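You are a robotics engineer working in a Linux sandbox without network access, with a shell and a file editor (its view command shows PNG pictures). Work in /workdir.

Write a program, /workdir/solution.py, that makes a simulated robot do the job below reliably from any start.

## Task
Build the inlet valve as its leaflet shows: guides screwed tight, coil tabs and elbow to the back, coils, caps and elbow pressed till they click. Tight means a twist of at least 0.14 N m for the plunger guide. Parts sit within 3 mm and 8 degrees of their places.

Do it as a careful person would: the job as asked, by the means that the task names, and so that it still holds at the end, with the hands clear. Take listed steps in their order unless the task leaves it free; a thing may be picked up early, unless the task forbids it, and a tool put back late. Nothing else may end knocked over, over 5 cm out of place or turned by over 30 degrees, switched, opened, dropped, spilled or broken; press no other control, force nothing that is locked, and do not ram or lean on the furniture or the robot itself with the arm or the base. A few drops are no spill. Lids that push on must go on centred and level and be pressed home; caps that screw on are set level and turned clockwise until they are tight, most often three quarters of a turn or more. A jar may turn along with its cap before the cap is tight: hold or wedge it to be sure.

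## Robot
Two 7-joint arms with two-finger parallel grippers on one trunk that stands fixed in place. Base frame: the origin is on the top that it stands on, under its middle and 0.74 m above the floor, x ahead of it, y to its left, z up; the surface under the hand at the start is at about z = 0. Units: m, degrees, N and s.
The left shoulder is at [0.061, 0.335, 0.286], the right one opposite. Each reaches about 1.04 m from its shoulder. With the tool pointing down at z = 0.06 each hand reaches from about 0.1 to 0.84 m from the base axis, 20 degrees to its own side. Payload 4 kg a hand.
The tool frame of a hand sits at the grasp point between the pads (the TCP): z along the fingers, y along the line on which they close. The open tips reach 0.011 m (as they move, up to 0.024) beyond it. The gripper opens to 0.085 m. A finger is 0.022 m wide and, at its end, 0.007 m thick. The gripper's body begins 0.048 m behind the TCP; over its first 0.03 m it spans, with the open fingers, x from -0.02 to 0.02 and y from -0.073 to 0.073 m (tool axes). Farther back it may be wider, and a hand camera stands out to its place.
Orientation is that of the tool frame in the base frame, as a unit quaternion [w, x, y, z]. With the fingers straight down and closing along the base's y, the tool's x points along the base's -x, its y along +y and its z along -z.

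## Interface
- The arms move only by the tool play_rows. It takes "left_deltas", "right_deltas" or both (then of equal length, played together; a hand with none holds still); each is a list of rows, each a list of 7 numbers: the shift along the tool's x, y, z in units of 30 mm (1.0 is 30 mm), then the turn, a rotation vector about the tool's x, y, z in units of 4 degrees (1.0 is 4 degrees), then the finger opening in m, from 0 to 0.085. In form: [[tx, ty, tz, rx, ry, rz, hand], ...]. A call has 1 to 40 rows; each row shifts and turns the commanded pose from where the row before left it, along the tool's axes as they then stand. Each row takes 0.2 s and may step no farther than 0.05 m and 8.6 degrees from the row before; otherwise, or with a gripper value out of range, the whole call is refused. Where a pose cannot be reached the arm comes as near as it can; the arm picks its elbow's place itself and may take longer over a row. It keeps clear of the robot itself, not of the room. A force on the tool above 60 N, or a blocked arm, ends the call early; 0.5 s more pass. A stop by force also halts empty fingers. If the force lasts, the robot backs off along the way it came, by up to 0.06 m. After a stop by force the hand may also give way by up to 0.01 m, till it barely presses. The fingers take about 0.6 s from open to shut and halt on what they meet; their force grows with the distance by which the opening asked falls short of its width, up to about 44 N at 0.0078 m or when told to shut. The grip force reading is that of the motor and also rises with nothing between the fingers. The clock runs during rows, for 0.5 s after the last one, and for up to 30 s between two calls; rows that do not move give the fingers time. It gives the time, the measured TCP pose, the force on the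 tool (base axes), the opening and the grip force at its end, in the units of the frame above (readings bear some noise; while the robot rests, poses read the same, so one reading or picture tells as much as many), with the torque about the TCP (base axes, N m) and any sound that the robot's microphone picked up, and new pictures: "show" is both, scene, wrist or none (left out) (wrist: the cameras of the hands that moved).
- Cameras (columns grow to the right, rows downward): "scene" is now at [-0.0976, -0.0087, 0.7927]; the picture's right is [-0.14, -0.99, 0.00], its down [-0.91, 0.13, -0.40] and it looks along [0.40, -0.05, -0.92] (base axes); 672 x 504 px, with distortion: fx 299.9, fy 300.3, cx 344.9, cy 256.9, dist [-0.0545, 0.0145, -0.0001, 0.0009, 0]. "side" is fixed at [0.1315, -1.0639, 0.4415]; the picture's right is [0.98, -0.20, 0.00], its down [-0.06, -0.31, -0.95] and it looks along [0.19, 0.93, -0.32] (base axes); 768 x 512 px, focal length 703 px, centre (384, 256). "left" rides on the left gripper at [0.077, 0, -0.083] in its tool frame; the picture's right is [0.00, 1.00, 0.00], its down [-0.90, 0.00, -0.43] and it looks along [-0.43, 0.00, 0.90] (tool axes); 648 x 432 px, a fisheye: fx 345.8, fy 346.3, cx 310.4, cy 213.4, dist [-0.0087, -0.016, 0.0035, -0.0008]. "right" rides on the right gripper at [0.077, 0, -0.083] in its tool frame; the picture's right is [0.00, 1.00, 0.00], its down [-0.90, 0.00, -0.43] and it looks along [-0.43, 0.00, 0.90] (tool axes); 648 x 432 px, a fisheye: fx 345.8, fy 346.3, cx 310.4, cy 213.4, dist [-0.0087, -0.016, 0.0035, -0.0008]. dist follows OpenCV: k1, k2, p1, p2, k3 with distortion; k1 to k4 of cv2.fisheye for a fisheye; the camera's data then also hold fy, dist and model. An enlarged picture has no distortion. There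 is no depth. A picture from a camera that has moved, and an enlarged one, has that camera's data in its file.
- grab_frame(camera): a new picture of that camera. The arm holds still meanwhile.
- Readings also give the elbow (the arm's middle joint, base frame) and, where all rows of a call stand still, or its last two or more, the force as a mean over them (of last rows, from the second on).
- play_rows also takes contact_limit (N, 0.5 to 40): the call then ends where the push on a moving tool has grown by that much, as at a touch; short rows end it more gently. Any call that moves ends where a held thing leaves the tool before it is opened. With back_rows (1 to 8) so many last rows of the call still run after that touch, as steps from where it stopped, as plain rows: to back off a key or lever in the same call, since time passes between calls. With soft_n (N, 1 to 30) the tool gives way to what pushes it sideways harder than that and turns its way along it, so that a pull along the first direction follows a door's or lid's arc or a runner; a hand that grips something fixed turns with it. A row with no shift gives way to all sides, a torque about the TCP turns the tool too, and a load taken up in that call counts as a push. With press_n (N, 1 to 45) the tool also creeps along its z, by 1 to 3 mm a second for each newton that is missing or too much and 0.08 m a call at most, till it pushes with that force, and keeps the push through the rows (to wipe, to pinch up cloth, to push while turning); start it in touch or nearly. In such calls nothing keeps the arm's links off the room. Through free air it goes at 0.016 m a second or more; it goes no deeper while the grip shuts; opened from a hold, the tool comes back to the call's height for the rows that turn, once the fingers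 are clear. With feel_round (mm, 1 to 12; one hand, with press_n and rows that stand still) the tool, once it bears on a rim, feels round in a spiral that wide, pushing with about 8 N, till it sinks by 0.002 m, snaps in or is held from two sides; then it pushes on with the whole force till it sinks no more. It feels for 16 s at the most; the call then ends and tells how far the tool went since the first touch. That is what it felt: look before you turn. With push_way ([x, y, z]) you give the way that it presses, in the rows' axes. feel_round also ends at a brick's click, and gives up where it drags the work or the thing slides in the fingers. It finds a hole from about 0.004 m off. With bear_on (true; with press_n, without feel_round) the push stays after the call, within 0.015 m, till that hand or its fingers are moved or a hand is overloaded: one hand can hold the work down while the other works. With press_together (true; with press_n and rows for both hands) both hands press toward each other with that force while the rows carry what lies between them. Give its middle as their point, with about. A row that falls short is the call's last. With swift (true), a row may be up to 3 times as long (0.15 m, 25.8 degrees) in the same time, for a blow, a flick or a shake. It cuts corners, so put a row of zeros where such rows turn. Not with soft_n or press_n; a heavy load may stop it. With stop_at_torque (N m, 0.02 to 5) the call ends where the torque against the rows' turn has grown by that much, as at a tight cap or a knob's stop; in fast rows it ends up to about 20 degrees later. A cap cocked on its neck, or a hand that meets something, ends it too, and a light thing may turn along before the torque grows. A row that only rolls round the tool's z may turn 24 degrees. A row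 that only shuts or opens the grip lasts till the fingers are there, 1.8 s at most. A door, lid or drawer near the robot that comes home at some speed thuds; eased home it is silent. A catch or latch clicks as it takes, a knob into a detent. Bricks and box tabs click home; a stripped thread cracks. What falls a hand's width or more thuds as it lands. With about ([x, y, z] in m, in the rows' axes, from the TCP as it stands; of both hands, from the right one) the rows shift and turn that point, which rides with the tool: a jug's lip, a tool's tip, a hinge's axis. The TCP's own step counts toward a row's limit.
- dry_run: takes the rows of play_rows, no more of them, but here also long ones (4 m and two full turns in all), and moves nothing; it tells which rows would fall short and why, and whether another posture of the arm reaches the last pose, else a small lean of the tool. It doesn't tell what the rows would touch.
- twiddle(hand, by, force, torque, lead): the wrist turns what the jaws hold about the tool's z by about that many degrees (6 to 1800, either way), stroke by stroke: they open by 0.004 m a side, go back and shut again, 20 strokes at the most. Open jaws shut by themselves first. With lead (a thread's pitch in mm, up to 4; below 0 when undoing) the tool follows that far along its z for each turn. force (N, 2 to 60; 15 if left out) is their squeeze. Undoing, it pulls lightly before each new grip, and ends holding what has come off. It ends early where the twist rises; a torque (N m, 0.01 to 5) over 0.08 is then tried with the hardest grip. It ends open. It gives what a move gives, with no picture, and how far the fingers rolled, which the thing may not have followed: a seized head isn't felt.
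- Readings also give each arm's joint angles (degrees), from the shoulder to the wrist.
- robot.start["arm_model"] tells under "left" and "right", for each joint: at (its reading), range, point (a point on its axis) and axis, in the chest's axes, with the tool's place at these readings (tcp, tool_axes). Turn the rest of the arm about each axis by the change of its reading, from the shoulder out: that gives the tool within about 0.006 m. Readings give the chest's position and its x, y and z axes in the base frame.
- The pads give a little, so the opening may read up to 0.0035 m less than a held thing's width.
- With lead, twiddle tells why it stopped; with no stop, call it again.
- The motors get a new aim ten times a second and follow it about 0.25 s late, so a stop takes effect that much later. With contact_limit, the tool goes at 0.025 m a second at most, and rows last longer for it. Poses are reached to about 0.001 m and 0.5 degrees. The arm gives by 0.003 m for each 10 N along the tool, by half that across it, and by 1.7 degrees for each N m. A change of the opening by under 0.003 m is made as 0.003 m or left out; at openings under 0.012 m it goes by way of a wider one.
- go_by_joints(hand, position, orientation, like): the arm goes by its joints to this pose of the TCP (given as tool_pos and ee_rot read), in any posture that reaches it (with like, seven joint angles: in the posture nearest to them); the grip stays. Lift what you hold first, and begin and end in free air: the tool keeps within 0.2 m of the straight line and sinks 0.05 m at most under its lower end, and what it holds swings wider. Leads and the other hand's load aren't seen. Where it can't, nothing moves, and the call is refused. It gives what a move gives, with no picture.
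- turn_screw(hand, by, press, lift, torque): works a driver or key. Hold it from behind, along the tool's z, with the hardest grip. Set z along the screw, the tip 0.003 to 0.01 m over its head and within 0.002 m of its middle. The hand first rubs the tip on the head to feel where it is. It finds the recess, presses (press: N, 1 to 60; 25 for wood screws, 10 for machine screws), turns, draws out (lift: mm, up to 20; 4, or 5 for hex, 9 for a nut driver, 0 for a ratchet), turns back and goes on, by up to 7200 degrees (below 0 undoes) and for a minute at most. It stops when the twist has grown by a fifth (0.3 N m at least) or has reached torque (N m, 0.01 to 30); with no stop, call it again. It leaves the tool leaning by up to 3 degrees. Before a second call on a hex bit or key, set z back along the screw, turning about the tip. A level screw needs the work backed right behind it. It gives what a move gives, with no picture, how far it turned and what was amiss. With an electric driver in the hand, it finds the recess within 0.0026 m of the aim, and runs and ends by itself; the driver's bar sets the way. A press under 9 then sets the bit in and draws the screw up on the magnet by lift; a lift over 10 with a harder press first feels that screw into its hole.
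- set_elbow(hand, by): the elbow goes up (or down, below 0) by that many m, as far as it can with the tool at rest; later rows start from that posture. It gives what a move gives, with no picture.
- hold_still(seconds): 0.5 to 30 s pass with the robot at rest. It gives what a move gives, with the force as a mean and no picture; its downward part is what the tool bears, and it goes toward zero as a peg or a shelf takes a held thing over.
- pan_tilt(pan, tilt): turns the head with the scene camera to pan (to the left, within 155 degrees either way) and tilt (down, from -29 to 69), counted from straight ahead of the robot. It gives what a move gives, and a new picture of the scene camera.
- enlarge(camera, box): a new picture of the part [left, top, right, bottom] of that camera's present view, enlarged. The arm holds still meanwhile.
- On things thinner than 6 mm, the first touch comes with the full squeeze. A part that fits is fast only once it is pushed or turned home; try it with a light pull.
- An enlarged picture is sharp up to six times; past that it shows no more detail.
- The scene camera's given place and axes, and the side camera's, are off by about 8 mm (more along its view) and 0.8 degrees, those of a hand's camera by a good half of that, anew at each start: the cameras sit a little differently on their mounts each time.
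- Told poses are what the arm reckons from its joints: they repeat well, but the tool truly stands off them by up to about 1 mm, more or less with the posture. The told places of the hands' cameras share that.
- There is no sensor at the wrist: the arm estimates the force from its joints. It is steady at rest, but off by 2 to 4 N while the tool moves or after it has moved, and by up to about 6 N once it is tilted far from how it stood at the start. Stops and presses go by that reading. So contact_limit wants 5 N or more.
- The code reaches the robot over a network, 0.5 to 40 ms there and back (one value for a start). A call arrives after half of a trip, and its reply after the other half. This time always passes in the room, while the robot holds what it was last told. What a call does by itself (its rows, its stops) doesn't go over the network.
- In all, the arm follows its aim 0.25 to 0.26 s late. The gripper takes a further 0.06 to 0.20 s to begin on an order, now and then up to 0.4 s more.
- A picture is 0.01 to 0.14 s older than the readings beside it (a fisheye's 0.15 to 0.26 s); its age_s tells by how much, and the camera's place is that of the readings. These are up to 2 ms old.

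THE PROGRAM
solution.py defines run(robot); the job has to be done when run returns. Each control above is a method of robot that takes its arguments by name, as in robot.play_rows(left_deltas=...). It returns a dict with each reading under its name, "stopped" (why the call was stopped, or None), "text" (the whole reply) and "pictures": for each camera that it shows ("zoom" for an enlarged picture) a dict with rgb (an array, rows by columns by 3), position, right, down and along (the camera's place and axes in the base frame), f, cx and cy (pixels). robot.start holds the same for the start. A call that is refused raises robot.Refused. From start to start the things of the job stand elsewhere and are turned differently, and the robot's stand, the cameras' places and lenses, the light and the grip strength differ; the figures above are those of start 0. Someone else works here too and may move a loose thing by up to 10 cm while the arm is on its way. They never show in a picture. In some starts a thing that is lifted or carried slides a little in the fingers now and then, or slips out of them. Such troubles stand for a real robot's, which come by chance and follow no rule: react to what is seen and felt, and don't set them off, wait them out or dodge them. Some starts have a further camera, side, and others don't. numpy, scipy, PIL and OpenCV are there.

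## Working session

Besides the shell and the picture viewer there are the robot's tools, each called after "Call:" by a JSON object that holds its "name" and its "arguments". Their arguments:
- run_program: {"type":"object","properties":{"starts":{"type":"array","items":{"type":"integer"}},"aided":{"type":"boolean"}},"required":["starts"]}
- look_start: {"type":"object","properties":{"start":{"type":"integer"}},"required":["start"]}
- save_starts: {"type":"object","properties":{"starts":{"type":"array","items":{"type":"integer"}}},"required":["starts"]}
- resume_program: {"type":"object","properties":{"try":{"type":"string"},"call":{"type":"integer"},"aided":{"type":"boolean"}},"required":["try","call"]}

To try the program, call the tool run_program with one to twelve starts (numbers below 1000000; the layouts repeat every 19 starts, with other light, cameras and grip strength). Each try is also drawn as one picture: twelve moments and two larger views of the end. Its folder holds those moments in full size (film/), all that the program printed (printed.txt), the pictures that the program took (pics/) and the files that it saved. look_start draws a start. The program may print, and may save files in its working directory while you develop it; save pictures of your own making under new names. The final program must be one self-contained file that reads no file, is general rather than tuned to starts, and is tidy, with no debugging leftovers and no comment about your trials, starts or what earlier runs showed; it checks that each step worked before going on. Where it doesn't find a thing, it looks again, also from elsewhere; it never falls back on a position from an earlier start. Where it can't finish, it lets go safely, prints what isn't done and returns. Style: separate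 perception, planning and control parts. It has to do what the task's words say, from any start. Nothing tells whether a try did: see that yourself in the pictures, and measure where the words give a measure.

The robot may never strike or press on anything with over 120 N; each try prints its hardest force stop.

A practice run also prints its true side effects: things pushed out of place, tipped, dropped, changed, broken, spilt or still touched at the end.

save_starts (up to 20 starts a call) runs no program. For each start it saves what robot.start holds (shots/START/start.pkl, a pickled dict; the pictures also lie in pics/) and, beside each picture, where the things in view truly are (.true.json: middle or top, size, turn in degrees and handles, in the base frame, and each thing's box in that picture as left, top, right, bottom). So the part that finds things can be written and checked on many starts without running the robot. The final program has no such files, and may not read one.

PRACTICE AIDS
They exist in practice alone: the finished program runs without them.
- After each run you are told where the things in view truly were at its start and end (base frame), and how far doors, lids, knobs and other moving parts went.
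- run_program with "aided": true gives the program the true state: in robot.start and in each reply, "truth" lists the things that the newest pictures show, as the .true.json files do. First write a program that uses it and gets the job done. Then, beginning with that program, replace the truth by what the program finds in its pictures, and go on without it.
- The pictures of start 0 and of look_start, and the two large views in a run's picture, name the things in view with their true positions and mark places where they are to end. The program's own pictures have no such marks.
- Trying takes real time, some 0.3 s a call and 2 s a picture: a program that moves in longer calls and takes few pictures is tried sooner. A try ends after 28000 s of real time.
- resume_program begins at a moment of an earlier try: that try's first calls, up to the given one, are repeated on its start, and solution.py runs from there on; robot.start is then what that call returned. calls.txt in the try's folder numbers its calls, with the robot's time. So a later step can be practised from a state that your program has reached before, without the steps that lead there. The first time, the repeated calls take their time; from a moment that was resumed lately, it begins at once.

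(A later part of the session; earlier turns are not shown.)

Call:
{"name": "run_program", "arguments": {"starts": [406,400,384,385]}}

```text
start 406: the program ran to its end; ended at 1853 s after 1000 calls; force stops 0; side effects: none; picture: runs/055_start406/film.png
truly, at the start (base frame, m): valve diaphragm middle [0.13, -0.019, 0.008], turned -164.0 degrees; steel plunger middle [0.222, -0.263, 0.026], turned -127.0 degrees; filter screen middle [0.407, -0.013, 0.021], turned -130.0 degrees; valve diaphragm middle [0.372, -0.312, 0.019], turned 12.0 degrees; steel plunger middle [0.462, 0.063, 0.026], turned -178.0 degrees; filter screen middle [0.335, -0.221, 0.021], turned -47.0 degrees; plunger guide middle [0.142, 0.199, 0.014], turned -152.0 degrees; red coil middle [0.152, -0.342, 0.016], turned -139.0 degrees; red dust cap middle [0.185, 0.253, 0.028], turned -115.0 degrees; plunger guide middle [0.138, -0.16, 0.014], turned -109.0 degrees; blue coil middle [0.386, 0.165, 0.027], turned 41.0 degrees; blue dust cap middle [0.287, -0.396, 0.028], turned 113.0 degrees; outlet elbow middle [0.376, -0.071, 0.02], turned -106.0 degrees; valve leaflet middle [0.621, -0.342, 0.133], turned -91.0 degrees; valve job board middle [0.341, -0.08, 0.017], turned -90.0 degrees; valve body middle [0.271, -0.08, 0.034], turned -90.0 degrees
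truly, at the end (base frame, m): valve diaphragm middle [0.288, -0.046, 0.059], turned -164.0 degrees; steel plunger middle [0.287, -0.114, 0.073], turned -127.0 degrees; filter screen middle [0.24, -0.047, 0.055], turned -129.0 degrees; valve diaphragm middle [0.287, -0.114, 0.059], turned 12.0 degrees; steel plunger middle [0.288, -0.046, 0.073], turned -180.0 degrees; filter screen middle [0.24, -0.114, 0.055], turned -47.0 degrees; plunger guide middle [0.288, -0.047, 0.078], turned -177.0 degrees; red coil middle [0.296, -0.047, 0.086], turned -90.0 degrees; red dust cap middle [0.24, -0.046, 0.052], turned -130.0 degrees; plunger guide middle [0.287, -0.115, 0.078], turned 118.0 degrees; blue coil middle [0.296, -0.114, 0.086], turned -88.0 degrees; blue dust cap middle [0.239, -0.114, 0.052], turned 112.0 degrees; outlet elbow middle [0.331, -0.081, 0.052], turned -90.0 degrees
The valve is built.

start 400: the program ran to its end; ended at 1742 s after 917 calls; force stops 0; side effects: none; picture: runs/055_start400/film.png
truly, at the start (base frame, m): valve diaphragm middle [0.259, 0.273, 0.019], turned -165.0 degrees; steel plunger middle [0.166, -0.135, 0.004], turned -90.0 degrees; filter screen middle [0.31, 0.276, 0.021], turned 25.0 degrees; valve diaphragm middle [0.333, -0.13, 0.019], turned 8.0 degrees; steel plunger middle [0.312, 0.22, 0.026], turned -29.0 degrees; filter screen middle [0.401, -0.225, 0.021], turned 7.0 degrees; plunger guide middle [0.26, 0.122, 0.025], turned -3.0 degrees; red coil middle [0.15, -0.317, 0.016], turned 99.0 degrees; red dust cap middle [0.164, 0.111, 0.017], turned 57.0 degrees; plunger guide middle [0.282, -0.172, 0.025], turned -88.0 degrees; blue coil middle [0.426, -0.041, 0.027], turned -30.0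 degrees; blue dust cap middle [0.299, -0.361, 0.028], turned -22.0 degrees; outlet elbow middle [0.451, 0.134, 0.02], turned 69.0 degrees; valve body middle [0.271, -0.03, 0.034], turned -90.0 degrees; valve job board middle [0.341, -0.03, 0.017], turned -90.0 degrees; valve leaflet middle [0.617, -0.287, 0.133], turned -90.0 degrees
truly, at the end (base frame, m): valve diaphragm middle [0.286, -0.065, 0.059], turned -167.0 degrees; steel plunger middle [0.286, -0.065, 0.073], turned 172.0 degrees; filter screen middle [0.241, 0.004, 0.055], turned 24.0 degrees; valve diaphragm middle [0.288, 0.003, 0.059], turned 9.0 degrees; steel plunger middle [0.288, 0.004, 0.073], turned -30.0 degrees; filter screen middle [0.239, -0.064, 0.055], turned 6.0 degrees; plunger guide middle [0.287, -0.065, 0.078], turned -156.0 degrees; red coil middle [0.296, 0.003, 0.086], turned -89.0 degrees; red dust cap middle [0.24, 0.004, 0.052], turned 56.0 degrees; plunger guide middle [0.288, 0.003, 0.078], turned 75.0 degrees; blue coil middle [0.295, -0.065, 0.086], turned -89.0 degrees; blue dust cap middle [0.239, -0.064, 0.052], turned -8.0 degrees; outlet elbow middle [0.331, -0.032, 0.052], turned -89.0 degrees
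The valve is built.

start 384: the program ran to its end; ended at 1764 s after 968 calls; force stops 0; side effects: none; picture: runs/055_start384/film.png
truly, at the start (base frame, m): valve diaphragm middle [0.174, 0.175, 0.013], turned -89.0 degrees; steel plunger middle [0.233, 0.069, 0.026], turned 141.0 degrees; filter screen middle [0.331, 0.229, 0.021], turned 74.0 degrees; valve diaphragm middle [0.288, -0.344, 0.019], turned 66.0 degrees; steel plunger middle [0.37, 0.022, 0.026], turned -159.0 degrees; filter screen middle [0.425, -0.195, 0.021], turned 79.0 degrees; plunger guide middle [0.141, 0.248, 0.014], turned 127.0 degrees; red coil middle [0.15, -0.217, 0.016], turned 119.0 degrees; red dust cap middle [0.14, -0.09, 0.017], turned -8.0 degrees; plunger guide middle [0.144, -0.42, 0.014], turned 152.0 degrees; blue coil middle [0.406, -0.034, 0.027], turned -59.0 degrees; blue dust cap middle [0.365, -0.392, 0.028], turned -89.0 degrees; outlet elbow middle [0.399, 0.121, 0.02], turned 131.0 degrees; valve leaflet middle [0.615, -0.328, 0.133], turned -91.0 degrees; valve job board middle [0.341, -0.08, 0.017], turned -90.0 degrees; valve body middle [0.271, -0.08, 0.034], turned -90.0 degrees
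truly, at the end (base frame, m): valve diaphragm middle [0.287, -0.046, 0.059], turned -115.0 degrees; steel plunger middle [0.287, -0.113, 0.073], turned 140.0 degrees; filter screen middle [0.239, -0.046, 0.055], turned 74.0 degrees; valve diaphragm middle [0.287, -0.113, 0.059], turned 69.0 degrees; steel plunger middle [0.288, -0.046, 0.073], turned -160.0 degrees; filter screen middle [0.239, -0.114, 0.055], turned 79.0 degrees; plunger guide middle [0.287, -0.046, 0.078], turned -174.0 degrees; red coil middle [0.296, -0.046, 0.086], turned -89.0 degrees; red dust cap middle [0.239, -0.046, 0.052], turned -8.0 degrees; plunger guide middle [0.287, -0.114, 0.078], turned 179.0 degrees; blue coil middle [0.295, -0.114, 0.086], turned -90.0 degrees; blue dust cap middle [0.239, -0.114, 0.052], turned -85.0 degrees; outlet elbow middle [0.331, -0.08, 0.052], turned -89.0 degrees
Setback: the red coil did not come up.
The valve is built.

start 385: the program ran to its end; ended at 2071 s after 1140 calls; force stops 0; side effects: none; picture: runs/055_start385/film.png
truly, at the start (base frame, m): valve diaphragm middle [0.192, -0.206, 0.019], turned 35.0 degrees; steel plunger middle [0.155, -0.209, 0.015], turned 81.0 degrees; filter screen middle [0.399, 0.028, 0.021], turned -121.0 degrees; valve diaphragm middle [0.375, -0.212, 0.019], turned 109.0 degrees; steel plunger middle [0.311, 0.27, 0.026], turned 65.0 degrees; filter screen middle [0.376, -0.31, 0.021], turned -121.0 degrees; plunger guide middle [0.165, 0.014, 0.018], turned -115.0 degrees; red coil middle [0.147, -0.396, 0.016], turned 150.0 degrees; red dust cap middle [0.152, -0.014, 0.017], turned -90.0 degrees; plunger guide middle [0.137, -0.134, 0.014], turned -160.0 degrees;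 blue coil middle [0.365, 0.203, 0.027], turned 127.0 degrees; blue dust cap middle [0.346, -0.395, 0.028], turned 136.0 degrees; outlet elbow middle [0.374, 0.138, 0.02], turned -44.0 degrees; valve body middle [0.271, -0.08, 0.034], turned -90.0 degrees; valve job board middle [0.341, -0.08, 0.017], turned -90.0 degrees; valve leaflet middle [0.617, -0.347, 0.133], turned -92.0 degrees
truly, at the end (base frame, m): valve diaphragm middle [0.287, -0.115, 0.059], turned 36.0 degrees; steel plunger middle [0.287, -0.047, 0.073], turned 83.0 degrees; filter screen middle [0.239, -0.115, 0.055], turned -120.0 degrees; valve diaphragm middle [0.287, -0.047, 0.059], turned 109.0 degrees; steel plunger middle [0.287, -0.115, 0.073], turned -159.0 degrees; filter screen middle [0.239, -0.047, 0.055], turned -121.0 degrees; plunger guide middle [0.287, -0.047, 0.078], turned 17.0 degrees; red coil middle [0.295, -0.047, 0.086], turned -89.0 degrees; red dust cap middle [0.239, -0.047, 0.052], turned -91.0 degrees; plunger guide middle [0.287, -0.115, 0.078], turned 61.0 degrees; blue coil middle [0.296, -0.115, 0.086], turned -89.0 degrees; blue dust cap middle [0.239, -0.115, 0.052], turned 135.0 degrees; outlet elbow middle [0.331, -0.081, 0.052], turned -90.0 degrees
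The valve is built.
```

View /workdir/runs/055_start406/film.png

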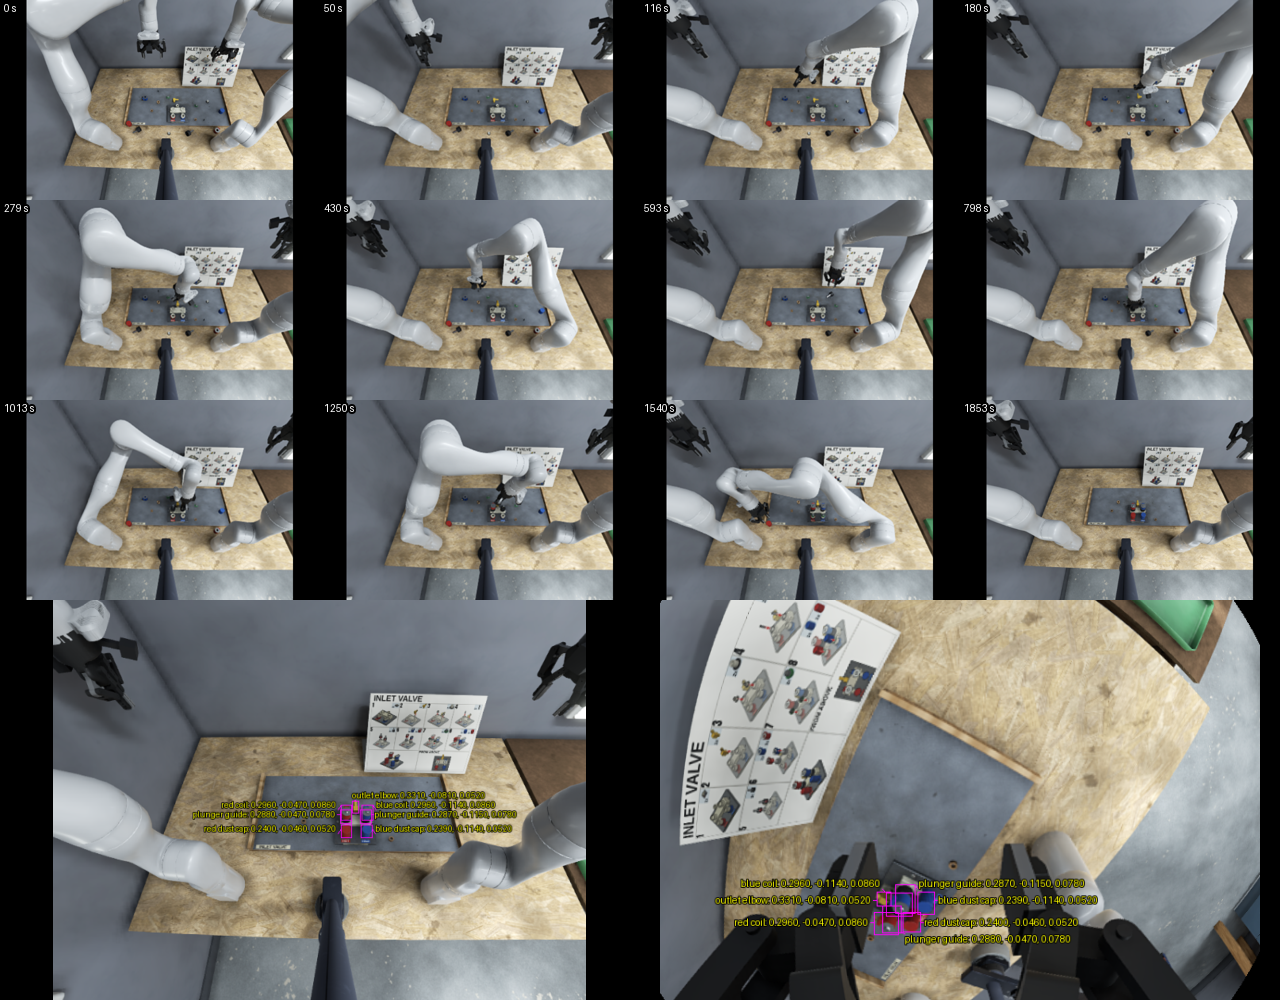

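```bash
cd /workdir && md5sum solution.py runs/055_start406/solution.py && grep -nE "open\(|pickle|truth|aided|development" solution.py; sed -n 1,17p solution.py; for s in 379 380 381 382 383 387; do echo "$s: $(cat runs/051_start$s/printed.txt | cut -c1-70 | tr '\n' '|')"; done; for s in 406 400 384 385; do echo "$s: $(cat runs/055_start$s/printed.txt | tr '\n' '|')"; done
```

```text
767f0db5579b0d3d6fb2d94e6105ccc1  solution.py
767f0db5579b0d3d6fb2d94e6105ccc1  runs/055_start406/solution.py
"""Builds the inlet valve as its leaflet shows.

The hand cameras find the valve and the parts by fitting models to their pictures. Each part is
taken, turned over or stood up if need be, set in, fastened and checked before the next one.
After a setback the hands are cleared and things are looked at anew.
"""

import contextlib
import copy
import dataclasses
import functools
import itertools

import cv2
import numpy as np
from scipy.optimize import least_squares
from scipy.spatial.transform import Rotation
379: Setback: the red coil is not where it was.|The valve is built.|
380: The valve is built.|
381: The valve is built.|
382: The valve is built.|
383: Setback: the left arm finds no way to its goal.|Setback: the right hand was stopped on its way up: stopped in row 1 (r|The valve is built.|
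387: Setback: the diaphragm is not where it was.|Setback: the guide did not come up.|Setback: the right arm does not reach its goal.|Setback: the left hand was stopped on its way up: stopped in row 3 (le|Setback: the right arm does not reach its goal.|Setback: the right arm does not reach its goal.|Setback: the hand met something on its way down to the red coil.|Setback: there is no way to reach the red coil.|Setback: the hand met something on its way down to the red coil.|Setback: the right arm does not reach its goal.|Giving up: too many setbacks.|Not done: red coil (red seat), blue coil (blue seat), screen (red inle|
406: The valve is built.|
400: The valve is built.|
384: Setback: the red coil did not come up.|The valve is built.|
385: The valve is built.|
```

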